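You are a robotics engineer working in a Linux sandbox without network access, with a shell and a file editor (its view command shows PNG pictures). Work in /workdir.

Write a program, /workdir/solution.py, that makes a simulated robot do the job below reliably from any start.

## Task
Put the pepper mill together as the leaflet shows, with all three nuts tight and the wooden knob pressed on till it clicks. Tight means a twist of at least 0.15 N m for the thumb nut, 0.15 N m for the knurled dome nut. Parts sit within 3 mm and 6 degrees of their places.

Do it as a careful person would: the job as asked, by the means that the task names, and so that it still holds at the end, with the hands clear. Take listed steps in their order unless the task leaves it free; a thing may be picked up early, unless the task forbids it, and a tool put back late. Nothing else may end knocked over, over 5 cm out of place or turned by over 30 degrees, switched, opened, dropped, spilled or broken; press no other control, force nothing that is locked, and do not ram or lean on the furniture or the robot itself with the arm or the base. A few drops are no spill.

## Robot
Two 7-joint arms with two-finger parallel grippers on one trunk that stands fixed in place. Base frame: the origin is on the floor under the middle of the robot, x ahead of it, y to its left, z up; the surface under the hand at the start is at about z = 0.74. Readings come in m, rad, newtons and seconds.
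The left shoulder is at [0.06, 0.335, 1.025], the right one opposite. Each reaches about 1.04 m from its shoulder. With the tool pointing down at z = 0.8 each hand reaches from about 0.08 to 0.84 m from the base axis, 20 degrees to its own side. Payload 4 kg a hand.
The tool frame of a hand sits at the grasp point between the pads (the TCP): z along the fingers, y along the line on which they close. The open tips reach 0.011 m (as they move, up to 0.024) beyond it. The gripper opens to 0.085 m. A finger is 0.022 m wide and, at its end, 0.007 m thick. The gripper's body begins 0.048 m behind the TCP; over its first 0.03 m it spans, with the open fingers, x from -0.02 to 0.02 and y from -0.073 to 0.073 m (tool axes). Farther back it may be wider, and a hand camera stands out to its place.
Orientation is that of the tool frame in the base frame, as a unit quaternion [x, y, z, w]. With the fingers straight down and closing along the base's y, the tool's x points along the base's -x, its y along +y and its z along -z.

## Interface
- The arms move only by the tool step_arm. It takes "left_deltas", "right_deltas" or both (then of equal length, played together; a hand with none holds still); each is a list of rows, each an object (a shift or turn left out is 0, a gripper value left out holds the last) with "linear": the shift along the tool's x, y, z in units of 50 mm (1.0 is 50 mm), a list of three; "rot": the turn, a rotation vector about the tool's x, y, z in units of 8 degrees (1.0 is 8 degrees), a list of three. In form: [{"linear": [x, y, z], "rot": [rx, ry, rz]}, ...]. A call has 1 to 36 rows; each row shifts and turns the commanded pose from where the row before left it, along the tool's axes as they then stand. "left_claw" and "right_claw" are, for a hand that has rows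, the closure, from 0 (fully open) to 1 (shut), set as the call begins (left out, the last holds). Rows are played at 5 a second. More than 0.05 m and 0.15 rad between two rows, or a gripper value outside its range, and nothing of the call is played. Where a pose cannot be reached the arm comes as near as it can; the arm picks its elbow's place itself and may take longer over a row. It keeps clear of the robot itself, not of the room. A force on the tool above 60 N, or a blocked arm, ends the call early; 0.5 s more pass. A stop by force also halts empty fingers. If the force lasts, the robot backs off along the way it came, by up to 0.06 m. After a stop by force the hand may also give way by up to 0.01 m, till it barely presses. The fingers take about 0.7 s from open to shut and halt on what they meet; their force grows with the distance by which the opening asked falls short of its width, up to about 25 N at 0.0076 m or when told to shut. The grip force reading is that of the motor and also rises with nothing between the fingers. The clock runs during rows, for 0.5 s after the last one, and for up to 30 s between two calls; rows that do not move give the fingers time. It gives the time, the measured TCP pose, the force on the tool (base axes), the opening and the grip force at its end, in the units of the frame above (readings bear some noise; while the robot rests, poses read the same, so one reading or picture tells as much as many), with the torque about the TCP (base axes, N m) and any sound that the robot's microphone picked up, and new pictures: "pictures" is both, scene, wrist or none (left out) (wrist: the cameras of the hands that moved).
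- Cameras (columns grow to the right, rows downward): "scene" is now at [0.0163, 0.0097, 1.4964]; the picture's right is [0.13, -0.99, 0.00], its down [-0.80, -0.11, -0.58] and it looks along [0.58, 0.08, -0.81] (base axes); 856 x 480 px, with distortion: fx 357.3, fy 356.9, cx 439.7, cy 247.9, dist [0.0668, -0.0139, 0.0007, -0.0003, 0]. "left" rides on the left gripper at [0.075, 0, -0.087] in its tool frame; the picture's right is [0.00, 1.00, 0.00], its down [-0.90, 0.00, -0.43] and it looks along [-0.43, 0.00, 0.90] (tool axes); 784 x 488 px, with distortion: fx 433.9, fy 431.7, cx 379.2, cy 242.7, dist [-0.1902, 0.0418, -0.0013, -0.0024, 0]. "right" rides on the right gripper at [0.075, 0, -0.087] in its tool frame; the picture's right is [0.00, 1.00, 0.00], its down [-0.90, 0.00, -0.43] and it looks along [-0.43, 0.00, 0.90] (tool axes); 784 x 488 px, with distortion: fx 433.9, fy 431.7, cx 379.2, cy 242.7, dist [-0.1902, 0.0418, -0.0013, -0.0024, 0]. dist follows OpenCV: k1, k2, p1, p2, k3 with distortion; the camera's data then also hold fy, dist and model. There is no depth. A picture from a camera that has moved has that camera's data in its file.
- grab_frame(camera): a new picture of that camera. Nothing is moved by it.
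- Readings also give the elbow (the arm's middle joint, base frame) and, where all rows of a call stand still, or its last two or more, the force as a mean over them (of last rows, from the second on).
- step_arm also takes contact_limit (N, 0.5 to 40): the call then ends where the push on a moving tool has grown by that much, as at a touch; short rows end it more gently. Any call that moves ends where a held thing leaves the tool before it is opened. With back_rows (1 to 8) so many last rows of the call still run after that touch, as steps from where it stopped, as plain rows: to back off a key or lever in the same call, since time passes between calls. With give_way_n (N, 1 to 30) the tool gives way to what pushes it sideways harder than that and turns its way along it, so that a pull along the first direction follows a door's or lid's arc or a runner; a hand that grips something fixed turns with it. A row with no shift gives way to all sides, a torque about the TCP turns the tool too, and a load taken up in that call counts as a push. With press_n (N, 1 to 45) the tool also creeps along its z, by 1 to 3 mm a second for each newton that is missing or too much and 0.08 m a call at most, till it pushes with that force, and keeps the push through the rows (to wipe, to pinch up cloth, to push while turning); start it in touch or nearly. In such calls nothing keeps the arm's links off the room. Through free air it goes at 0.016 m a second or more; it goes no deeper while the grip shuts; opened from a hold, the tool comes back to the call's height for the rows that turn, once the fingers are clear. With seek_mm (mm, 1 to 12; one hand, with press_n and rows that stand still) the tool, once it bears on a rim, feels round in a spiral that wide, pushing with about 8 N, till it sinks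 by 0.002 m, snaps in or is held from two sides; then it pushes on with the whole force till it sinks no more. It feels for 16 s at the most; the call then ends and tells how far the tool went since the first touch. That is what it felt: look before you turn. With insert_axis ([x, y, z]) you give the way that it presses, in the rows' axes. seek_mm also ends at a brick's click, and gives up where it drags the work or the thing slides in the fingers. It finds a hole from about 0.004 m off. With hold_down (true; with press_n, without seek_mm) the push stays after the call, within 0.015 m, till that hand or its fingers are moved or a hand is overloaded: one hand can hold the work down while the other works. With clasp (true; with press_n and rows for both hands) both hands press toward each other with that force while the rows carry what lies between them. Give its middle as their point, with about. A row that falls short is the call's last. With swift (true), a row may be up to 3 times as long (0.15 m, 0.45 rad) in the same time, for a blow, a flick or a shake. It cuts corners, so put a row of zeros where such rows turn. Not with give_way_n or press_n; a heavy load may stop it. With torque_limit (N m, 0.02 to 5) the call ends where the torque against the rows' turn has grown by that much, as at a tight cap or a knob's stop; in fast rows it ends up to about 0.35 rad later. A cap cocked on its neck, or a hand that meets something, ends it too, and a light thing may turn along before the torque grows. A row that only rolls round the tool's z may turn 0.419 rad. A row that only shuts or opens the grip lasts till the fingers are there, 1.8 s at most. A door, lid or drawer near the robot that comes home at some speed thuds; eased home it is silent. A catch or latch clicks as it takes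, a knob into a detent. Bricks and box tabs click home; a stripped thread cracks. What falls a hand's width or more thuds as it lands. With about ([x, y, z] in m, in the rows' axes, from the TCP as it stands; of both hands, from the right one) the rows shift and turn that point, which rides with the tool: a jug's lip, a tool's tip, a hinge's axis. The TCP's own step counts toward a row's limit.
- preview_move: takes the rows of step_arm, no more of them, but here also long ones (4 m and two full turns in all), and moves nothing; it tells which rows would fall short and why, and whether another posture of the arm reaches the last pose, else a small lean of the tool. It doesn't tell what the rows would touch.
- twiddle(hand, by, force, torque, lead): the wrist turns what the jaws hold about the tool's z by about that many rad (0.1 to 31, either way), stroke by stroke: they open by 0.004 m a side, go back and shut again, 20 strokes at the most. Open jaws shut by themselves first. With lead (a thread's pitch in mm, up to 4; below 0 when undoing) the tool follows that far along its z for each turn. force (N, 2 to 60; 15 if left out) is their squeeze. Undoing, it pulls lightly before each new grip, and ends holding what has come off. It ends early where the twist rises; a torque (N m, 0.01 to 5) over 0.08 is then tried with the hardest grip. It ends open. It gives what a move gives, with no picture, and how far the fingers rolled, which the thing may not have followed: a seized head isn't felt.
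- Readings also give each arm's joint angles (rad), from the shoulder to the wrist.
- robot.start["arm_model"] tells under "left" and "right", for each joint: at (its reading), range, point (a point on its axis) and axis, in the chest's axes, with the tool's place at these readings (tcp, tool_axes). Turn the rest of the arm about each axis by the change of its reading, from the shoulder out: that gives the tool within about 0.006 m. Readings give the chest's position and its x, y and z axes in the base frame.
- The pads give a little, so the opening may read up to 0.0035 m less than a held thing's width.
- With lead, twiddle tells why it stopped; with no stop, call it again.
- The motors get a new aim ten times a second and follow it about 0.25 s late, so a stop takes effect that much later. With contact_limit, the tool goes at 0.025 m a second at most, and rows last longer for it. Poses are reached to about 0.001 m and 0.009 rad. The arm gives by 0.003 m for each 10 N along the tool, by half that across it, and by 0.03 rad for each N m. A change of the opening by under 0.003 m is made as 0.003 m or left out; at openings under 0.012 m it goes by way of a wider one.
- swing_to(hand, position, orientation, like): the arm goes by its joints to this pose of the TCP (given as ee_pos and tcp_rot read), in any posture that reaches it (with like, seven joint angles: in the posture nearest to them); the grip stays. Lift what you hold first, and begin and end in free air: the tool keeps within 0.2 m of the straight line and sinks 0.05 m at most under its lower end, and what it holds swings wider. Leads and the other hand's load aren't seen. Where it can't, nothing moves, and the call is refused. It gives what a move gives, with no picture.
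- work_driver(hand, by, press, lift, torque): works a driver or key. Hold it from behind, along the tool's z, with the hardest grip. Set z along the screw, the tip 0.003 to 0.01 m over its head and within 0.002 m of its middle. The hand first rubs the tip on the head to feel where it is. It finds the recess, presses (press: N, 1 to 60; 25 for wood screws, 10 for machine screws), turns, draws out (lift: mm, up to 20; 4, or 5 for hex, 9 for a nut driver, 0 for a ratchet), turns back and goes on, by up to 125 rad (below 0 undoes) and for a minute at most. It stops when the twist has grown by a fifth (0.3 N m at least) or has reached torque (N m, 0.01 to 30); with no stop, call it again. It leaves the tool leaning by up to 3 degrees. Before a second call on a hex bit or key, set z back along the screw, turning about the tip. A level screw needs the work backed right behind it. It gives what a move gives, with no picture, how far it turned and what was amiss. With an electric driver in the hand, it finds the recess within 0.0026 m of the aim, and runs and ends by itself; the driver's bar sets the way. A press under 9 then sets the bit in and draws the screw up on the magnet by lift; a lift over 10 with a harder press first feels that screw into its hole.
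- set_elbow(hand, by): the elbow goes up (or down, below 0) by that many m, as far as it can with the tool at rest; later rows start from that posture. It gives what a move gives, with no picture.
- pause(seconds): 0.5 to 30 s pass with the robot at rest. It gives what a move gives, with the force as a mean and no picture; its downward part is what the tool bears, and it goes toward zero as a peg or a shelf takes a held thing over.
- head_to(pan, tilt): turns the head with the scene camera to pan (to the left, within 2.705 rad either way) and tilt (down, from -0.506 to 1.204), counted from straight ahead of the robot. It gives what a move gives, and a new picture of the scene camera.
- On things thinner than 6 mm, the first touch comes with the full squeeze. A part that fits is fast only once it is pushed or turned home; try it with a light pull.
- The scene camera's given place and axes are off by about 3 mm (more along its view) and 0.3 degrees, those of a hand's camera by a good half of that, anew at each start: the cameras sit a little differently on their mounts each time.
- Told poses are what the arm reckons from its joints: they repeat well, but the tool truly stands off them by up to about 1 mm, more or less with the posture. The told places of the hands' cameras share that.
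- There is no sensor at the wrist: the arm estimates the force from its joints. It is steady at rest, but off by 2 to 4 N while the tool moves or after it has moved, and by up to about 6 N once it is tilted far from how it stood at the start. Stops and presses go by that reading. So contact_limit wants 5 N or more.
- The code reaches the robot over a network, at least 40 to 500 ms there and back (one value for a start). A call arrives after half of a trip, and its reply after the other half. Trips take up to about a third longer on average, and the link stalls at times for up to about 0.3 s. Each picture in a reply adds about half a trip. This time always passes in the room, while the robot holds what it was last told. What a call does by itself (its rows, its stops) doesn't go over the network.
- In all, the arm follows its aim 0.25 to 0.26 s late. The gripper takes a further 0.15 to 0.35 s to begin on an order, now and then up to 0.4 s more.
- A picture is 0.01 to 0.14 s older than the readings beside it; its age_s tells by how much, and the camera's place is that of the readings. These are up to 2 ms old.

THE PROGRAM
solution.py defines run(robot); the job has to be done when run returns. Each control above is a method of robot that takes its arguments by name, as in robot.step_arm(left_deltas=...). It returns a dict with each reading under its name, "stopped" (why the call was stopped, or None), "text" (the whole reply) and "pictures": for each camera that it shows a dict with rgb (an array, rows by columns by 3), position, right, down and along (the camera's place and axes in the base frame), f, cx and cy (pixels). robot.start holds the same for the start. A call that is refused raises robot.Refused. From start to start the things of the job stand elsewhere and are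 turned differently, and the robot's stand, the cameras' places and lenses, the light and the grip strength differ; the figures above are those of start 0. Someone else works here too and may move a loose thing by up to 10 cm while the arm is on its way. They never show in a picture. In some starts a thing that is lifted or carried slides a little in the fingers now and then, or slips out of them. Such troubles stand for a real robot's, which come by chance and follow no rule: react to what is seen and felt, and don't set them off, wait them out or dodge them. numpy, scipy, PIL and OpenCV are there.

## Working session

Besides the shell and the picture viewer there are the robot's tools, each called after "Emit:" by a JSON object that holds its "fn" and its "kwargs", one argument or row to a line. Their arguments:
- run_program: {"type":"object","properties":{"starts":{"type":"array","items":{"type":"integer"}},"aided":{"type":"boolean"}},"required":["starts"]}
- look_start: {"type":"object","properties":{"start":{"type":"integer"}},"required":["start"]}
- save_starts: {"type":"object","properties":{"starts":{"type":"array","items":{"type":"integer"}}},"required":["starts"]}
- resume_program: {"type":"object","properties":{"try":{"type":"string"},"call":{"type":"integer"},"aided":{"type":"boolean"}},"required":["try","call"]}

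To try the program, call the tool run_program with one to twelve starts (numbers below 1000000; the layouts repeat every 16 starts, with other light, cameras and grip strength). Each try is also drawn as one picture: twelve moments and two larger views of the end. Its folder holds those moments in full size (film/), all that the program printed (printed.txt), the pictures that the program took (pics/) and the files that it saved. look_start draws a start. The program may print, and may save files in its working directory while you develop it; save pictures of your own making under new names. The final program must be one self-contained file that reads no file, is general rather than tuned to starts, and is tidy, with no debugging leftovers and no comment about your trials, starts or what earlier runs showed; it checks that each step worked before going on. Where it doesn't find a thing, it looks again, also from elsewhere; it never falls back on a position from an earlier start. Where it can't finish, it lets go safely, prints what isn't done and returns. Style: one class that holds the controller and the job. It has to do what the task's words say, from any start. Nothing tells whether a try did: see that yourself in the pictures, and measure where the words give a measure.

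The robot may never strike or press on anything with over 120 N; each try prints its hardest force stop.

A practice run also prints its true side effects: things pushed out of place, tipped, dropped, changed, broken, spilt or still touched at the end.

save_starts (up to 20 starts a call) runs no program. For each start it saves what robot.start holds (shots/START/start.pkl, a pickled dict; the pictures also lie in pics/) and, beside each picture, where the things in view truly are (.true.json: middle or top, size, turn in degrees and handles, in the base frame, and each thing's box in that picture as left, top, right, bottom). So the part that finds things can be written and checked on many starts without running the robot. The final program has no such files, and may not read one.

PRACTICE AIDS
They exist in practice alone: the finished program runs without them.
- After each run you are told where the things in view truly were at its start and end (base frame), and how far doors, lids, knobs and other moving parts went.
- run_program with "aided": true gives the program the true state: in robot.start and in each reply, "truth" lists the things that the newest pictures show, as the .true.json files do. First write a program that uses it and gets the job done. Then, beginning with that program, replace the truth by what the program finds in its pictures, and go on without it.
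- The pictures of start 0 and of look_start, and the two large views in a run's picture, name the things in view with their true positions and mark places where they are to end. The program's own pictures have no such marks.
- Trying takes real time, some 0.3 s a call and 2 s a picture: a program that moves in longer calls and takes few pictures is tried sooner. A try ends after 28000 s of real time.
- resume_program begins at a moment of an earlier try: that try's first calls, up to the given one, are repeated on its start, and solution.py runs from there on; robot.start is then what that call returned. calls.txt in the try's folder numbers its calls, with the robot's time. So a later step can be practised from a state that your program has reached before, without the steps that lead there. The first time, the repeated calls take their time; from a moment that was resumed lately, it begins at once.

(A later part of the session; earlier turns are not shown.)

```bash
cd /workdir; cat src/k_control.py src/l_find.py
```

```text
# ---------------------------------------------------------------- the controller and the job

OPEN = 85.0
PARKED = {hand: placed(pointing_down(-70 * SIDE[hand]), (430, 600 * SIDE[hand], 1040)) for hand in HANDS}
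PARKED_JOINTS = np.radians((-35, 22, 0, 80, 0, 80, -73))
FIELD = (620, 50), (360, 580)
RIVALS = {"nut": "bush", "bush": "nut"}  # parts that look alike
FAINT = ("cone", "dome")  # parts that are looked for last, as other things may pass for them
ATTEMPTS = 8
TORQUE = 0.25  # N m; well over what the nuts need to be tight


class MillBuilder:
    """Drives both arms and puts the pepper mill together. A step that fails raises RuntimeError."""

    def __init__(self, robot):
        self.robot = robot
        self.state = dict(robot.start)
        self.aim = {hand: self.tool(hand) for hand in HANDS}
        chest = np.array(robot.start["chest position"]) * 1000
        self.shoulder = {hand: chest + np.array(robot.start["arm_model"][hand]["point"][1]) * 1000 for hand in HANDS}
        self.mount = {hand: np.eye(4) for hand in HANDS}  # how each camera truly sits
        self.tint = {}  # the table's hue in each camera
        self.surveys = 0
        self.case = None
        self.case_lost = False
        self.watcher = None  # the watching camera's last pose, as told and as measured
        self.fixtures = []  # (kind, pose) of what stays on the table
        self.clutter = np.zeros((0, 3))
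        self.loose = []  # the parts that lie about, each with its kind and pose
        self.refuted = []  # sightings that a close look did not bear out
        self.held = None
        self.fitted = {}  # for each step's part, its pose in the case's frame
        self.clicked = False
        self.attempt = 0

    # ------------------------------------------------------------ readings

    def note(self, reply):
        self.state.update(reply)
        self.clicked |= any(sound in str(reply.get("heard")) for sound in ("click", "snap"))
        return reply

    def tool(self, hand):
        return pose(np.array(self.state[hand + "_ee_pos"]) * 1000,
                    Rotation.from_quat(self.state[hand + "_tcp_rot"]).as_matrix())

    def gap(self, hand):
        return self.state[hand + "_finger_gap"] * 1000

    def grasps(self, hand):
        return self.gap(hand) > 1.2 and self.state[hand + "_gripper_force"] > 6

    def holds(self, hand, width):
        return self.grasps(hand) and width - 4.5 < self.gap(hand) < width + 3.5

    def is_flipped(self, hand):
        """Whether the arm's shoulder or wrist has gone over to the posture in which it has little reach."""
        swivel, shoulder, _, _, forearm, wrist, _ = np.degrees(self.state[hand + "_joint angles"])
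        return shoulder < 0 or wrist < 0 or abs(swivel) > 100 or abs(forearm) > 120

    def free_hands(self):
        return [hand for hand in HANDS if not self.held or self.held.hand != hand]

    def look(self, hand, screens=()):
        """A new view from the hand's camera, in which the grippers and the screens hide things."""
        view = make_view(self.note(self.robot.grab_frame(camera=hand))["pictures"][hand], self.mount[hand])
        view.screens = [*((gripper(self.gap(each)), self.tool(each)) for each in HANDS), *screens]
        view.tool = self.tool(hand)
        view.n = self.robot.n  #D
        if hand in self.tint:
            balance(view, self.tint[hand])
        return view

    def calibrate(self, hand, views):
        """Finds how the hand's camera truly sits, from the finger pads in its pictures, and its tint."""
        pads, told = pad_edges(self.gap(hand)), inverse(views[0].tool) @ views[0].told
        own = [SimpleNamespace(**{**vars(view), "T": told, "screens": []}) for view in views]
        sideways = grid((5, 5, 0), 0.2) @ told[:3, :3].T
        trials = [(sweep(own, pads, pose(depth * told[:3, 2]), sideways, 1, most=200), depth)
                  for depth in np.arange(-4, 4.1, 0.8)]
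        _, scores, depth = best((scores.max(), scores, depth) for scores, depth in trials)
        tool = refine(own, pads, pose(depth * told[:3, 2] + sideways[scores.argmax()]),
                      (2, 2, 2, 0.15, 0.15, 0.15), (2, 1.5, 1.5))
        self.mount[hand] = inverse(told) @ inverse(tool) @ told
        tones = np.concatenate([table_tones(view) for view in views])
        self.tint[hand] = np.median(tones[tones[:, 1] > np.percentile(tones[:, 1], 45)], 0)[:2]
        self.say("calibrate", hand, support(own, pads, tool), self.mount[hand][:3, 3], self.tint[hand])  #D
        for view in views:
            view.T = view.told @ self.mount[hand]
            balance(view, self.tint[hand])

    # ------------------------------------------------------------ what stands where

    def mill(self):
        """The case and what is fitted to it, as (kind, pose) pairs."""
        if self.case is None:
            return []
        return [("case", self.case), *((STEPS[name].kind, self.case @ T) for name, T in self.fitted.items())]

    def screens(self, mill=True):
        """The tall things, as (shape, pose) pairs."""
        tall = [(kind, T) for kind, T in self.fixtures if kind in ("leaflet", "holder")]
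        return [(SHAPES[kind], T) for kind, T in tall + (self.mill() if mill else [])]

    def ground(self, without=None, extra=()):
        """The terrain of all known things but one, and of the extra sets of points."""
        things = [*self.fixtures, *self.mill(), *((part.kind, part.T) for part in self.loose if part is not without)]
        skins = [carry(T, SHAPES[kind].skin[:, 0]) for kind, T in things]
        return terrain(np.concatenate([self.clutter, *extra, *skins]))

    def taken(self, parts):
        """What no loose thing can share its place with, as (kind, pose) pairs."""
        firm = [(kind, T) for kind, T in self.fixtures if kind in ("leaflet", "holder", "rib")]
        return [*firm, ("case", self.case), *((part.kind, part.T) for part in parts)]

    # ------------------------------------------------------------ moving

    def effort(self, hand, poses):
        """A cost for each pose: nothing where it is easy for the arm, and large where it is out of reach."""
        stretch, bend, roll = posture(hand, self.shoulder[hand], poses)
        strain = np.max([0 * bend, (stretch - 670) / 52, (330 - stretch) / 60, (bend - 100) / 13, (35 - bend) / 20,
                         (abs(roll - 180) - 135) / 29], 0)
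        return 2 * strain ** 2 + 100 * (strain > 0.92)

    def path(self, hand, goals, pace=48.0, turn_pace=8.5):
        """Poses a row apart through the goals; the hand rolls the way its wrist allows."""
        T, poses = self.aim[hand], []
        roll = 180 - np.degrees(self.state[hand + "_joint angles"][6])
        for goal in goals:
            (lean0, yaw0), (lean1, yaw1) = lean_and_yaw(T), lean_and_yaw(goal)
            short, ways = wrapped(yaw1 - yaw0), []
            far = abs(short) > 12 or norm(goal[:2, 3] - T[:2, 3]) > 100 or norm(lean1 - lean0) > 20
            for spin in (short, short - np.copysign(360, short))[:1 + far]:
                count = 1 + int(max(norm(goal[:3, 3] - T[:3, 3]) / pace, (abs(spin) + norm(lean1 - lean0)) / turn_pace))
                way = [placed(turn(lean0 + t * (lean1 - lean0)) @ pointing_down(yaw0 + t * spin),
                              T[:3, 3] + t * (goal[:3, 3] - T[:3, 3])) for t in np.arange(1, count + 1) / count]
                end = np.unwrap([roll, *posture(hand, self.shoulder[hand], way)[2]], period=360)[-1]
                ways.append((-abs(end - 180), end, way))
            _, roll, way = best(ways)
            poses += way
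            T = goal
        return poses

    def play(self, paths, openings=None, **options):
        """Runs the hands along their paths; returns the last reply."""
        length = max(map(len, paths.values()))
        for first in range(0, length, 36):
            orders, aims = {}, dict(self.aim)
            for hand, poses in paths.items():
                rows = orders[hand + "_deltas"] = []
                for i in range(first, min(length, first + 36)):
                    goal = poses[i] if i < len(poses) else aims[hand]
                    delta, aims[hand] = inverse(aims[hand]) @ goal, goal
                    rows.append({"linear": (delta[:3, 3] / 50).tolist(), "rot": (turn_vector(delta) / 8).tolist()})
                if openings and hand in openings:
                    orders[hand + "_claw"] = float(np.clip(1 - openings[hand] / OPEN, 0, 1))
            reply = self.note(self.robot.step_arm(**orders, **options))
            short = [hand for hand in paths if reply["stopped"] or not self.is_at(hand, aims[hand])]
            self.aim = aims | {hand: self.tool(hand) for hand in short}
            if short:
                break
        return reply

    def is_at(self, hand, T, slack=1.0):
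        miss = inverse(T) @ self.tool(hand)
        return norm(miss[:3, 3]) < 5 * slack and norm(turn_vector(miss)) < 2.5 * slack

    def go(self, hand, *goals, pace=15.0, **options):
        return self.play({hand: self.path(hand, goals, pace)}, **options)

    def set_fingers(self, hand, opening):
        self.play({hand: [self.aim[hand]]}, {hand: opening})

    def steer(self, hand, goal, pace=5.0, limit=6.0):
        """Feels its way to the goal, aiming off by what the arm now misses its aim by."""
        aim, tool = self.aim[hand], self.tool(hand)
        goal = placed(aim @ inverse(tool) @ goal, goal[:3, 3] + np.clip(aim[:3, 3] - tool[:3, 3], -2, 2))
        return self.play({hand: self.path(hand, [goal], pace, 2.0)}, contact_limit=limit)

    def route(self, hand, goal, opening, ground):
        """A path on the straight way to the goal that rises over all things; a load is carried low and slowly."""
        body, loaded = gripper_points(round(opening)), hand not in self.free_hands()
        pace = 32 if loaded else 48
        way = np.array([self.aim[hand], *self.path(hand, [goal], 0.85 * pace)])
        heights = way[:, 2, 3].copy()
        if loaded:
            s = SHAPES[self.held.part.kind]
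            load = carry(self.held.T, s.skin[::9, 0])
            body = np.r_[body, np.c_[load, np.full(len(load), 3 + s.middle[2] / 2)]]
            heights[1:-1] = heights.min()
        needs = way[:, 2, 3] + intrusion(ground, body, way)[:, -1] + 16
        runs = np.linalg.norm(way[:, :2, 3] - way[0, :2, 3], axis=1)
        way[:, 2, 3] = arched(np.maximum(heights, needs), runs)
        return self.path(hand, [way[0], *way, way[-1], goal], pace)

    def travel(self, goals, openings=None, exact=True):
        """Takes the hands through free air to their goals."""
        ground = self.ground()
        widths = {hand: self.gap(hand) for hand in HANDS} | (openings or {})
        for slack in (1, 1 if exact else 6):
            goals = {hand: goal for hand, goal in goals.items()
                     if not self.is_at(hand, goal, slack) or abs(widths[hand] - self.gap(hand)) > 4}
            if not goals:
                return
            reply = self.play({hand: self.route(hand, goal, widths[hand], ground) for hand, goal in goals.items()},
                              openings)
            if reply["stopped"]:
                raise RuntimeError(reply["stopped"])
        if exact and not all(self.is_at(hand, goal, 2.0) for hand, goal in goals.items()):
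            raise RuntimeError("an arm fell short of its goal")

    def park(self, *hands):
        """Takes the hands out of the way, and swings an arm that has flipped back to its usual posture."""
        self.travel({hand: PARKED[hand] for hand in hands}, exact=False)
        for hand in hands:
            if self.is_flipped(hand) and hand in self.free_hands() and self.tool(hand)[2, 3] > TABLE + 230:
                self.note(self.robot.swing_to(hand=hand, position=(PARKED[hand][:3, 3] / 1000).tolist(),
                                              orientation=Rotation.from_matrix(PARKED[hand][:3, :3]).as_quat().tolist(),
                                              like=PARKED_JOINTS.tolist()))
                self.aim[hand] = self.tool(hand)

    def bring(self, hand, goal, opening=None):
        """Takes one hand to its goal, with the other out of its way."""
        self.park(OTHER[hand])
        self.travel({hand: goal}, None if opening is None else {hand: opening})

    def let_go(self, hand, width, distance=40):
        """Opens the fingers round what they hold and draws them off it."""
        self.set_fingers(hand, width + SPARE)
        self.go(hand, moved(self.aim[hand], distance * way_out(self.aim[hand])), pace=10)

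    # ------------------------------------------------------------ finding the parts

    def overview(self):
        """Views of the whole table from both hands; each time from a little elsewhere."""
        sway = 45 * heading(135 * self.surveys) * bool(self.surveys)
        self.surveys += 1
        self.park(*filter(self.is_flipped, HANDS))
        views = {hand: [] for hand in HANDS}
        for x, tilt, order in ((400, 10, HANDS), (600, 18, HANDS[::-1]), (780, 32, HANDS)):
            for inner in order:
                targets = {hand: sway + (x, 45 + SIDE[hand] * (140 if hand == inner else 380), TABLE) for hand in HANDS}
                goals = {hand: eye_pose(target, 370, bearing(target - self.shoulder[hand]) + 35 * SIDE[hand], tilt)
                         for hand, target in targets.items()}
                self.travel(goals, {hand: OPEN for hand in self.free_hands()}, exact=False)
                for hand in HANDS:
                    views[hand].append(self.look(hand))
        for hand in HANDS:
            if hand not in self.tint:
                self.calibrate(hand, views[hand])
        return views["left"] + views["right"]

    def chart(self, field):
        """Finds the case, the leaflet, the two boards and what is fixed on them."""
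        score, case = search(field, "case", 2, 2)[0]
        self.say("survey case", score, case[:3, 3], bearing(case[:3, 0]))  #D
        if score < 0.2:
            raise RuntimeError("the case was not found")
        boards = [levelled(T, TABLE) for _, T in search(field, "board", 2, 1)]
        corners = [(k, T) for k, board in enumerate(boards) for T in spun("board", board)]
        _, shaft, k, board = best((*upright_shaft(field.views, T @ HOLDER_PLACE), k, T) for k, T in corners)
        bridge = search(field, "bridge", 2, 2)[0][1][:3, 3]
        ribbed = min(spun("board", boards[1 - k]), key=lambda T: norm(carry(T, 90 * Y) - bridge))
        self.fixtures = [("leaflet", search(field, "leaflet", 1, 2)[0][1]), ("board", board), ("board", ribbed),
                         ("holder", levelled(shaft, BOARD)), ("peg", board @ PEG_PLACE),
                         *(("rib", ribbed @ place) for place in RIB_PLACES)]
        self.case = levelled(case, TABLE)

    def survey(self):
        """Looks over the whole table for the case and for all parts that are still loose."""
        views = self.overview()
        if self.case is None:
< truncated lines 274-279 >
...aft(views, dict(self.fixtures)["holder"])
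            sightings.append((1.5 * score, "shaft", T))
        field = evidence(views, *FIELD)
        for kind in sorted(dict.fromkeys(wanted), key=lambda kind: kind in FAINT):
            sure = [(other, T) for score, other, T in sightings if score > 0.5 and other != RIVALS.get(kind)]
            places = 6 if kind in FAINT or kind in RIVALS else 3
            sightings += [(score, kind, T) for score, T in search(field, kind, places, 3, self.taken([]) + sure)]
        self.loose = []
        for score, kind, T in ranked(sightings):
            refuted = not vacant(kind, T, [(kind, part.T) for part in self.refuted if part.kind == kind])
            if kind in wanted and score > 0.1 and vacant(kind, T, self.taken(self.loose)):
                if not refuted or self.surveys % 3 == 0:
                    wanted.remove(kind)
                    self.loose.append(SimpleNamespace(kind=kind, T=T, fallen=False, tries=0))
                    self.say("survey", kind, score, self.where(kind, T))  #D
        self.clutter = clutter(field, [*self.mill(), *((part.kind, part.T) for part in self.loose)])

    def study(self, target, distance, screens):
        """Two views of the target from different sides, by whichever free hand sees it best."""
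        ground, probes, choices = self.ground(), target + grid((14, 14, 0), 14), []
        options = np.array(list(product((0, 50, 110), range(0, 360, 20), (12, 28, 42))))
        poses = np.array([eye_pose(target, distance + farther, yaw, tilt) for farther, yaw, tilt in options])
        eyes = np.array([carry(T, CAMERA) for T in poses])
        costs = options[:, 0] / 60 + abs(options[:, 2] - 28) / 40
        costs += 100 * (intrusion(ground, gripper_points(OPEN), poses)[:, -1] > -10)
        costs += [6 * hidden(screens, probes, eye) for eye in eyes]
        sights = unit(eyes - target)
        alike = np.maximum(0, 38 - np.degrees(np.arccos(np.clip(sights @ sights.T, -1, 1)))) / 6
        for hand in self.free_hands():
            single = costs + self.effort(hand, poses) + abs(target[1] - self.shoulder[hand][1]) / 1000
            rolls = posture(hand, self.shoulder[hand], poses)[2]
            start = abs(rolls - 180 + np.degrees(self.state[hand + "_joint angles"][6]))
            pairs = single[:, None] + single + alike + (start[:, None] + abs(rolls[:, None] - rolls)) / 400
            choices.append((-pairs.min(), hand, np.unravel_index(pairs.argmin(), pairs.shape)))
        _, hand, pair = best(choices)
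        self.park(OTHER[hand])
        views = []
        for k in pair:
            self.travel({hand: poses[k]}, {hand: OPEN}, exact=False)
            views.append(self.look(hand, screens))
        return views

    def match(self, views, part):
        """The part's pose in close views, where it was or within reach of there; None if it is not seen."""
        kind, others = part.kind, [other for other in self.loose if other is not part]
        field = evidence(views, carry(part.T, SHAPES[kind].middle), (130, 130))
        score, T = settled(views, kind, part.T)
        sightings = [(score * (1.5 if kind == "shaft" and T[2, 2] > 0.95 else 1.1), T)]
        sightings += search(field, kind, 3, 3, self.taken(others))
        score, T = best(sightings)
        if 0.12 < score < 0.4 and kind not in PERIOD and vacant(kind, T, self.taken(others)):
            sightings.append(tumbled(views, kind, T))
        if kind == "shaft" and T[2, 2] < 0.95:
            sightings = [polished(views, kind, best(sightings)[1])]
        if part.fallen and best(sightings)[0] < 0.4:
            sightings.append(stranded(views, kind, carry(part.T, SHAPES[kind].middle), self.ground(part)))
        self.say("match", kind, *(f"{score:.2f} {self.where(kind, T)} |" for score, T in sightings[:2] + sightings[-1:]))  #D
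        for score, T in ranked(sightings):
            rival = settled(views, RIVALS[kind], T)[0] if kind in RIVALS else 0
            self.say("rival", rival) if rival else None  #D
            if score > max(0.25, rival) and resting(kind, T, TABLE)[2, 3] < T[2, 3] + 6:
                return right_way_up(views, kind, T) if kind in RIVALS else T
        return None

    def inspect(self, part):
        """Looks at the part closely, following it if it has been moved; returns the views, or forgets the part."""
        s, farther = SHAPES[part.kind], 0
        for _ in range(4):
            middle = carry(part.T, s.middle)
            views = self.study(middle, 170 + 0.55 * np.ptp(s.skin[:, 0], axis=0).max() + farther, self.screens())
            T = self.match(views, part)
            if T is None and farther:
                break
            if T is not None:
                part.T = max(T, resting(part.kind, T, TABLE), key=lambda P: P[2, 3])
                if not farther and norm(carry(T, s.middle) - middle) < 35:
                    self.recheck(views, [other for other in self.loose if other is not part], middle)
                    return views
            farther = 130 if T is None else 0
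        self.refute(part)
        return None

    def recheck(self, views, parts, centre):
        """Improves the poses of those parts that lie near the centre of close views."""
        for part in parts:
            if norm(carry(part.T, SHAPES[part.kind].middle) - centre) < 110 and part.kind != "shaft":
                score, T = settled(views, part.kind, part.T)
                if score > 0.4:
                    part.T = T

    def find(self, kind):
        """A loose part of this kind, and close views of it; one that never lets itself be taken was mistaken."""
        for looked in range(3):
            if looked:
                self.survey()
            for part in [part for part in self.loose if part.kind == kind]:
                part.tries += 1
                if part.tries > 4:
                    self.refute(part)
                elif views := self.inspect(part):
                    return part, views
        raise RuntimeError(f"the {kind} was not found")

    def forget(self, part):
        self.loose = [other for other in self.loose if other is not part]

    def refute(self, part):
        self.refuted.append(part)
        self.forget(part)

    def find_case(self):
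        """Looks for the case round where it stood, if need be again from farther off."""
        middle, mill = carry(self.case, 70 * Z), mill_shape(tuple(self.fitted))
        for distance in (330, 400):
            views = self.study(middle, distance + 10 * self.attempt, self.screens(mill=False))
            starts = [self.case, *(T for _, T in search(evidence(views, middle, (150, 150)), "case", 2, 2))]
            fits = [refine(views, mill, T, (5, 5, 2, 0.05, 0.05, 8), WIDE) for T in starts]
            score, T = best((support(views, mill, T), T) for T in fits)
            self.say("find case", score, T[:3, 3] - self.case[:3, 3])  #D
            if score > 0.33:
                self.case, self.case_lost = levelled(T, TABLE), False
                return
        raise RuntimeError("the case was not found")

    # ------------------------------------------------------------ picking up and setting down

    def handiness(self, hand, poses):
        """A cost for tool poses at the mill: the other hand's camera should see in between the fingers."""
        return 0.6 * (poses[:, :3, 1] @ self.case[:3, 0]) ** 2 + 0.12 * (1 - SIDE[hand] * poses[:, 1, 0])

    def hardship(self, poses, stroke, body, ground):
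        """For each hand, a cost for each of the tool's poses and the stroke from there."""
        both = np.array([poses, poses])
        both[1, :, :3, 3] += stroke
        lean = np.degrees(np.arccos(np.clip(-poses[:, 2, 2], -1, 1)))
        cost = np.array([self.effort(hand, both).max(0) for hand in HANDS]) + (lean / 55) ** 2 + 100 * (lean > 95)
        possible = cost.min(0) < 40
        if possible.any():
            cost[:, possible] += crowding(ground, body, poses[possible])
        return cost

    def plan(self, part, goals, stroke):
        """The easiest way to take the part to one of the goals and to move it by the stroke from there."""
        kind, ground = part.kind, self.ground(part)
        starts = spun(kind, part.T)
        if kind in REVERSIBLE:
            starts = np.r_[starts, spun(kind, flipped(kind, part.T))]
        choice = SimpleNamespace(cost=20.0, hand=None)
        for grip in grips(kind):
            if grip.cost >= choice.cost:
                break
            body, ends = fingers(grip.pinch.width), goals @ grip.squared
            here = self.hardship(starts @ grip.T, 40 * Z, body, ground)
            if grip.cost + here.min() >= choice.cost:
                continue
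            there = self.hardship(ends, stroke, body, ground) + [self.handiness(hand, ends) for hand in HANDS]
            for hand, first, second in zip(HANDS, here, there):
                total = grip.cost + first.min() + second.min() + abs(part.T[1, 3] - self.shoulder[hand][1]) / 1500
                if total < choice.cost:
                    choice = SimpleNamespace(cost=total, hand=hand, grip=grip.T, pinch=grip.pinch,
                                             start=starts[first.argmin()], goal=goals[second.argmin()])
        self.say("plan", kind, choice.hand, choice.cost, *([self.told(choice.start @ choice.grip), "grip", choice.grip[:3, 3], "goal", self.told(choice.goal @ choice.grip)] if choice.hand else []))  #D
        return choice if choice.hand else None

    def sight(self, part, views):
        """Improves the part's pose with one more view, which has to show it."""
        s = SHAPES[part.kind]
        spin = 2 if part.kind in PERIOD else 0.01
        before = part.T  #D
        part.T = refine(views, s, part.T, (2, 2, 1.5, 1, 1, spin), (6, 4, 2.5, 1.5))
        self.say("sight", part.kind, part.T[:3, 3] - before[:3, 3], *(support([view], s, part.T) for view in views))  #D
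        if support(views[-1:], s, part.T) < 0.15:
            raise RuntimeError(f"the {part.kind} is no longer where it was")

    def take(self, part, views, choice):
        """Picks the part up as planned."""
        hand, width, part.T = choice.hand, choice.pinch.width, choice.start

        def above(rise):
            return moved(part.T @ choice.grip, rise * way_out(part.T @ choice.grip))

        self.bring(hand, above(55), width + SPARE)
        views = [*views, self.look(hand, self.screens())]
        self.sight(part, views)
        for rise in (14, 0):
            stopped = self.steer(hand, above(rise), limit=8)["stopped"]
            if stopped and not self.is_at(hand, above(rise), 0.6):
                self.steer(hand, above(rise), limit=8)
                if not self.is_at(hand, above(rise), 0.6):
                    raise RuntimeError(f"the fingers met something on their way to the {part.kind}")
        self.sight(part, [views[-1], self.look(hand, self.screens())])
        if norm((above(0) - self.tool(hand))[:3, 3]) > 1.5:
            self.steer(hand, placed(self.tool(hand), above(0)[:3, 3]), 2)
        T = squeezed(choice.pinch, inverse(self.tool(hand)) @ part.T)
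        self.set_fingers(hand, 0)
        self.say("gripped", part.kind, self.gap(hand), T[:3, 3], inverse(choice.grip)[:3, 3])  #D
        if not self.holds(hand, width):
            self.let_go(hand, max(width, self.gap(hand)))
            raise RuntimeError(f"the fingers did not get the {part.kind}")
        self.forget(part)
        self.held = SimpleNamespace(hand=hand, part=part, pinch=choice.pinch, T=T, spin=np.eye(4), setbacks=0)
        part.fallen, part.tries, gap = False, 0, self.gap(hand)
        self.go(hand, moved(self.aim[hand], 40 * Z), pace=10)
        if self.grasps(hand) and abs(self.gap(hand) - gap) > 2:
            self.steer(hand, moved(self.aim[hand], -40 * Z))
            self.held = None
            self.loose.append(part)
            self.let_go(hand, width)
            raise RuntimeError(f"the fingers slid along the {part.kind}")
        self.check_grip()

    def check_grip(self):
        if not self.holds(self.held.hand, self.held.pinch.width):
            raise RuntimeError(f"the {self.held.part.kind} slipped out of the fingers")

    def set_down(self, T):
        """Sets the held part down on the table at T."""
        hand, part = self.held.hand, self.held.part
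        goal = T @ inverse(self.held.T)
        self.bring(hand, moved(goal, 65 * Z))
        for rise, pace in ((34, 5), (4, 4), (-6, 1.5)):
            self.steer(hand, moved(goal, rise * Z), pace)
        self.release()
        self.loose.append(part)

    def release(self):
        """Lets go of the held part where it is now."""
        held, self.held = self.held, None
        held.part.T = self.tool(held.hand) @ held.T
        self.let_go(held.hand, held.pinch.width)

    def free_spots(self, part):
        """A few places toward the table's middle, out of the drawer's way, with room for part and fingers."""
        need = np.ptp(SHAPES[part.kind].skin[:, 0], axis=0).max() / 2 + 35
        room = TILE * cv2.distanceTransform(np.uint8(self.ground(part)[..., 0] <= TABLE), cv2.DIST_L2, 3)
        middle = np.array([480, 40, TABLE])
        spots = middle + grid((160, 400, 0), 40)
        spots = spots[(room[tiles(spots)] > need) & ~in_lane(self.case, spots, need)]
        remoteness = np.linalg.norm(spots - part.T[:3, 3], axis=1) / 2 + abs(spots - middle) @ (1, 0.7, 0)
        return spots[np.argsort(remoteness)[:4]]

    def relay(self, part, views):
        """Moves the part to a free spot, upright if a grip allows that; False if there is no grip on it."""
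        kind, spots = part.kind, self.free_spots(part)
        if not len(spots):
            raise RuntimeError(f"there is no room to set the {kind} down")
        for tilt in (*PUT_DOWN.get(kind, (0,)), angle(part.T[:3, 2], Z)):
            lying = resting(kind, turn(Y * tilt) @ pose(-SHAPES[kind].middle), 4)
            yaws = range(90, 271, 30) if tilt > 30 else range(0, 360, 30)
            goals = np.array([pose(spot) @ turn(Z * yaw) @ lying for spot in spots for yaw in yaws])
            choice = self.plan(part, goals, 45 * Z)
            if choice:
                self.take(part, views, choice)
                self.set_down(choice.goal)
                return True
        return False

    def make_room(self, part):
        """Moves away the nearest of the loose parts that crowd this one, if it is truly there."""
        def distance(other):
            first, second = (carry(each.T, SHAPES[each.kind].skin[::25, 0]) for each in (part, other))
            return np.linalg.norm(first[:, None] - second, axis=2).min()

        near = [other for other in self.loose if other is not part and distance(other) < 60]
        for other in sorted(near, key=distance):
            views = self.inspect(other)
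            if not views or self.relay(other, views):
                return
        raise RuntimeError(f"no grip on the {part.kind} is within reach")
```

```bash
cd /workdir; cat src/e_plan.py; grep -n "" runs/022_start25/printed.txt | sed -n 1,400p | grep -v "ledge\|gauge\|watch" | cut -c1-220 | sed -n 40,140p
```

```text
# ---------------------------------------------------------------- room to move

CORNER, TILE = np.array([100.0, -750.0]), 2.0
MARGINS, MARGIN_COSTS = (1, 2, 4, 7, 12), (50.0, 2.5, 0.8, 0.3, 0.1)


def tiles(points):
    index = np.round((points[..., :2] - CORNER) / TILE).astype(int)
    return np.clip(index[..., 0], 0, 559), np.clip(index[..., 1], 0, 799)


def terrain(points):
    """Height maps of the table with these points on it, grown sideways by each of the margins (in tiles)."""
    heights = np.full((560, 800), TABLE, np.float32)
    np.maximum.at(heights, tiles(points), points[:, 2])
    maps = []
    for ring in range(1, MARGINS[-1] + 1):
        heights = cv2.dilate(heights, cv2.getStructuringElement(cv2.MORPH_RECT if ring % 3 == 1 else cv2.MORPH_CROSS,
                                                                (3, 3)))
        if ring in MARGINS:
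            maps.append(heights)
    return np.stack(maps, -1)


def intrusion(ground, body, poses):
    """For each pose and margin, how far the body's points lack their headroom."""
    poses = np.asarray(poses)
    points = body[:, :3] @ poses[:, :3, :3].transpose(0, 2, 1) + poses[:, None, :3, 3]
    return (ground[tiles(points)] - (points[..., 2] - body[:, 3])[..., None]).max(1)


def crowding(ground, body, poses):
    """A cost for each pose: small where the body comes near things, and large where it would touch them."""
    return np.clip(intrusion(ground, body, poses) / (0.5, 3, 3, 3, 3), 0, 1) @ MARGIN_COSTS


def arched(heights, runs):
    """The lowest profile over these heights that has one crest, and no slope steeper than two in one."""
    sloped = (heights - 2 * abs(runs[:, None] - runs)).max(1)
    return np.minimum(np.maximum.accumulate(sloped), np.maximum.accumulate(sloped[::-1])[::-1])


def hidden(screens, points, eye):
    """The share of the points that the (shape, pose) screens hide from the eye."""
    return np.any([blocked(s, carry(inverse(T), points), carry(inverse(T), eye)) for s, T in screens], 0).mean()


# ---------------------------------------------------------------- grips

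def pinch(width, low, high, pitch, *frames):
    """A way to hold a part: its width between the pads, the ends of the line of touch, the greatest pitch
    of the tool, and frames whose y is the way the fingers close and whose z is the line of touch."""
    return SimpleNamespace(width=width, low=low, high=high, pitch=pitch, frames=frames or [np.eye(4)])


def endwise(length):
    """The pinch that holds a round part by its ends, to get it out of a tight place."""
    F = shift(z=length / 2) @ turn(Z * -90) @ turn(X * 90)
    return pinch(length, -3, 6, 45, F, F @ turn(Z * 180))


PINCHES = {
    "drawer": [pinch(6.8, 19, 34, 15, shift(-24, 3.2), shift(24, 3.2))],
    "burr": [pinch(39.8, 17, 30, 180)],
    "shaft": [pinch(9.9, 64, 86, 135), pinch(9.9, 25, 50, 105)],
    "cone": [pinch(17.6, 27, 42, 180), endwise(42.0)],
    "hopper": [pinch(4.6, 2, 18, 30, shift(0, -34.6, 23) @ turn(X * 20.5)),
               pinch(63.5, 3, 12.5, 105, shift(z=12.5) @ turn(X * 180))],
    "bridge": [pinch(23.9, 0, 7.8, 45)],
    "nut": [pinch(24.2, 4, 13.7, 180), endwise(13.7)],
    "bush": [pinch(22.8, 8.2, 16.6, 180), endwise(16.6)],
    "collar": [pinch(33.8, 0, 7.6, 60)],
    "crank": [pinch(22.0, 0, 7.8, 45, shift(4))],
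    "dome": [pinch(24.6, 1, 12, 180), endwise(19.0)],
    "knob": [pinch(30.0, 20, 30, 180), endwise(34.0)],
}
SPARE = 14.0
REVERSIBLE = ("burr", "bridge", "collar")

# The tilts at which a part may be set down, in order of choice, where it is not only upright.
PUT_DOWN = {"nut": (0, 90), "bush": (0, 90), "dome": (0, 90), "knob": (0, 77), "cone": (0, 96), "shaft": (90,),
            "hopper": (0, 75)}


def finger_places(way):
    """Poses of the finger tips on a line of touch, each with a cost."""
    touch = np.outer(np.linspace(way.low, way.high, 20), Z)
    for pitch in range(-way.pitch, way.pitch + 1, 15):
        R = pointing_down(0, pitch)
        offsets = [(across, 0, 0) for across in (0, -5, 5, -9, 9) if abs(across) <= abs(pitch) / 3]
        offsets += [(0, 0, deeper) for deeper in (3, 6) if abs(abs(pitch) - 90) < 20]
        for offset, height in product(offsets, np.linspace(way.low - 4, way.high + 4, 23)):
            tips = placed(R, height * Z + carry(R, offset))
            x, _, z = carry(inverse(tips), touch).T
            covered = ((abs(x) < 9) & (z < -1.5) & (z > -34)).mean()
            length = covered * (way.high - way.low)
            if length > 2.4 and z.min() > -30:
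                shallow = max(0, min(6.5, 0.62 * (way.high - way.low)) - length)
                cost = 1.6 * (1 - covered) + 1.5 * shallow + abs(z.max() + 3) / 30
                yield cost + abs(pitch) / 60 + abs(offset[0]) / 30, tips


@lru_cache(maxsize=None)
def grips(kind):
    """Each grip's cost and pinch, and the tool's pose in the part's frame before and after the pads square it."""
    yaws = (0, 180) if kind in ("drawer", "crank", "hopper") else (0,)
    rolls = (0, -5, 5, -10, 10) if kind in ("drawer", "crank", "bridge") else (0,)
    found = []
    for rank, way in enumerate(PINCHES[kind]):
        for (cost, tips), F, yaw, roll in product(finger_places(way), way.frames, yaws, rolls):
            G, back = F @ turn(Z * yaw) @ tips, shift(z=-tip_reach(way.width))
            found.append(SimpleNamespace(cost=cost + abs(roll) / 8 + 4 * rank, pinch=way,
                                         T=G @ turn(X * roll) @ back, squared=G @ back))
    return sorted(found, key=lambda grip: grip.cost)


def fingers(width):
    """The gripper's points as it stands open round a part, and those of its tips when they are shut on it."""
    wide, shut = gripper_points(width + SPARE), gripper_points(width)
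    return np.r_[wide + (0, 0, tip_reach(width) - tip_reach(width + SPARE), 0), shut[shut[:, 3] < 3]]


def squeezed(way, T):
    """A part's pose in the tool's frame once the pads have centred and squared it."""
    F = T @ way.frames[0]
    touch = carry(F, carry(inverse(F), Z * (tip_reach(way.width) - 6)) * (1, 0, 1))
    return pose(touch * (1, 0, 1)) @ swing(F[:3, 1], Y * np.sign(F[1, 1])) @ pose(-touch) @ T


def spun(kind, T):
    """The poses that differ from T by a turn that leaves the part as it is."""
    return np.array([T @ turn(Z * a) for a in range(0, 360, {**PERIOD, "shaft": 90, "dome": 45}.get(kind, 15))])


def flipped(kind, T):
    return T @ about(pose(SHAPES[kind].middle), turn(X * 180))


def resting(kind, T, floor):
    """T, raised or lowered until the part touches the floor."""
    return moved(T, Z * (floor - carry(T, SHAPES[kind].skin[:, 0])[:, 2].min()))


def way_out(T):
    """The steepest direction in which the fingers slide off what lies between them."""
    return unit(Z - T[2, 1] * T[:3, 1])


# ---------------------------------------------------------------- the leaflet's steps

def stage(kind, seat, *ledges, deep=None):
    """A part's seat in the case's frame, the heights at which it may catch on its way down,
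    and the height that it has to get below before it is let go."""
    return SimpleNamespace(kind=kind, seat=seat, ledges=ledges, deep=deep or seat[2, 3] + 3.0)


SHAFT_TIP, SQUARE_TOP, SQUARE_FOOT, PIN_TOP = 158.8, 147.4, 139.5, 165.8
BURR_TOP, BEARING_TOP, BRIDGE_TOP = 88.0, 64.0, 123.0
ON_SHAFT = (SHAFT_TIP, SQUARE_TOP, SQUARE_FOOT)
STEPS = {
    "drawer": stage("drawer", shift(0, -56.7, 8)),
    "outer burr": stage("burr", shift(z=58), DECK),
    "shaft": stage("shaft", shift(z=50), BEARING_TOP),
    "cone burr": stage("cone", shift(z=BEARING_TOP), *ON_SHAFT, BURR_TOP),
    "hopper": stage("hopper", shift(z=DECK), BURR_TOP),
    "bridge": stage("bridge", shift(z=SHOULDER), SHAFT_TIP, POST_TOP),
    "left thumb nut": stage("nut", shift(-POST_X, 0, BRIDGE_TOP), POST_TOP, deep=POST_TOP - 2.3),
    "right thumb nut": stage("nut", shift(POST_X, 0, BRIDGE_TOP), POST_TOP, deep=POST_TOP - 2.3),
    "bush": stage("bush", shift(z=SHOULDER), *ON_SHAFT, BRIDGE_TOP),
    "collar": stage("collar", shift(z=131.8), *ON_SHAFT),
    "crank": stage("crank", shift(z=139.8), SHAFT_TIP, SQUARE_TOP),
    "dome nut": stage("dome", shift(z=148.4), SHAFT_TIP, deep=SHAFT_TIP - 2.3),
    "knob": stage("knob", shift(CRANK_ARM, 0, 147.8), PIN_TOP, deep=PIN_TOP - 5),
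}
DRAWER_OUT, DRAWER_HALF_IN = shift(0, -176, 10.2), shift(0, -108, 10.2)
MOVING = ("shaft", "crank", "knob")

# Where to try again, as x, y and yaw, when a part catches on a ledge.
PROBES = [(0, 0, 0)] * 2 + [(*radius * heading(a)[:2], 0) for radius, first in ((0.9, 0), (1.8, 30))
                            for a in first + np.array([0, 180, 60, 240, 120, 300])]
TWISTS = [(0, 0, side * a) for a in range(4, 46, 4) for side in (1, -1)]

# Where the drawer's way in is checked, as y, and how much higher it is tried when it catches.
DRAWER_STOPS = (-160, -144, -126, -108)
DRAWER_RISES = (0, 2, -2, 3.5, -3.5)
PUSH_OFFSET = 29.7  # from the drawer's front to the TCP, when the side of the fingers touches its knob


@lru_cache(maxsize=None)
def mill_shape(names):
    """The case with these parts at their seats; those that sit loosely only hide things."""
    pieces = [SHAPES["case"]]
    for name in names:
        s = posed(SHAPES[STEPS[name].kind], STEPS[name].seat)
        firm = STEPS[name].kind in ("burr", "bridge", "nut")
        pieces.append(s if firm else shape(skin=[s.skin], bands=[s.bands], hulls=[s.hulls]))
    return joined(*pieces)


def in_bearing(shaft, fitted):
    """The shaft's pose with its foot in the bearing, leaning as it did but no more than the fitted parts allow."""
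    foot = STEPS["shaft"].seat[:3, 3]
    lean = turn_vector(swing(Z, carry(shaft, 100 * Z) - foot))
    most = 0.0 if "bush" in fitted else 2.6 if "bridge" in fitted else 6.0
    return pose(foot) @ turn(unit(lean) * min(norm(lean), most)) @ turn(Z * bearing(shaft[:3, 0]))


def in_lane(case, points, margin):
    """Which points lie in the drawer's way into the case."""
    x, y, _ = carry(inverse(case), points).T
    return (abs(x) < 51 + margin) & (y < 0) & (y > DRAWER_OUT[1, 3] - 20 - margin)
```

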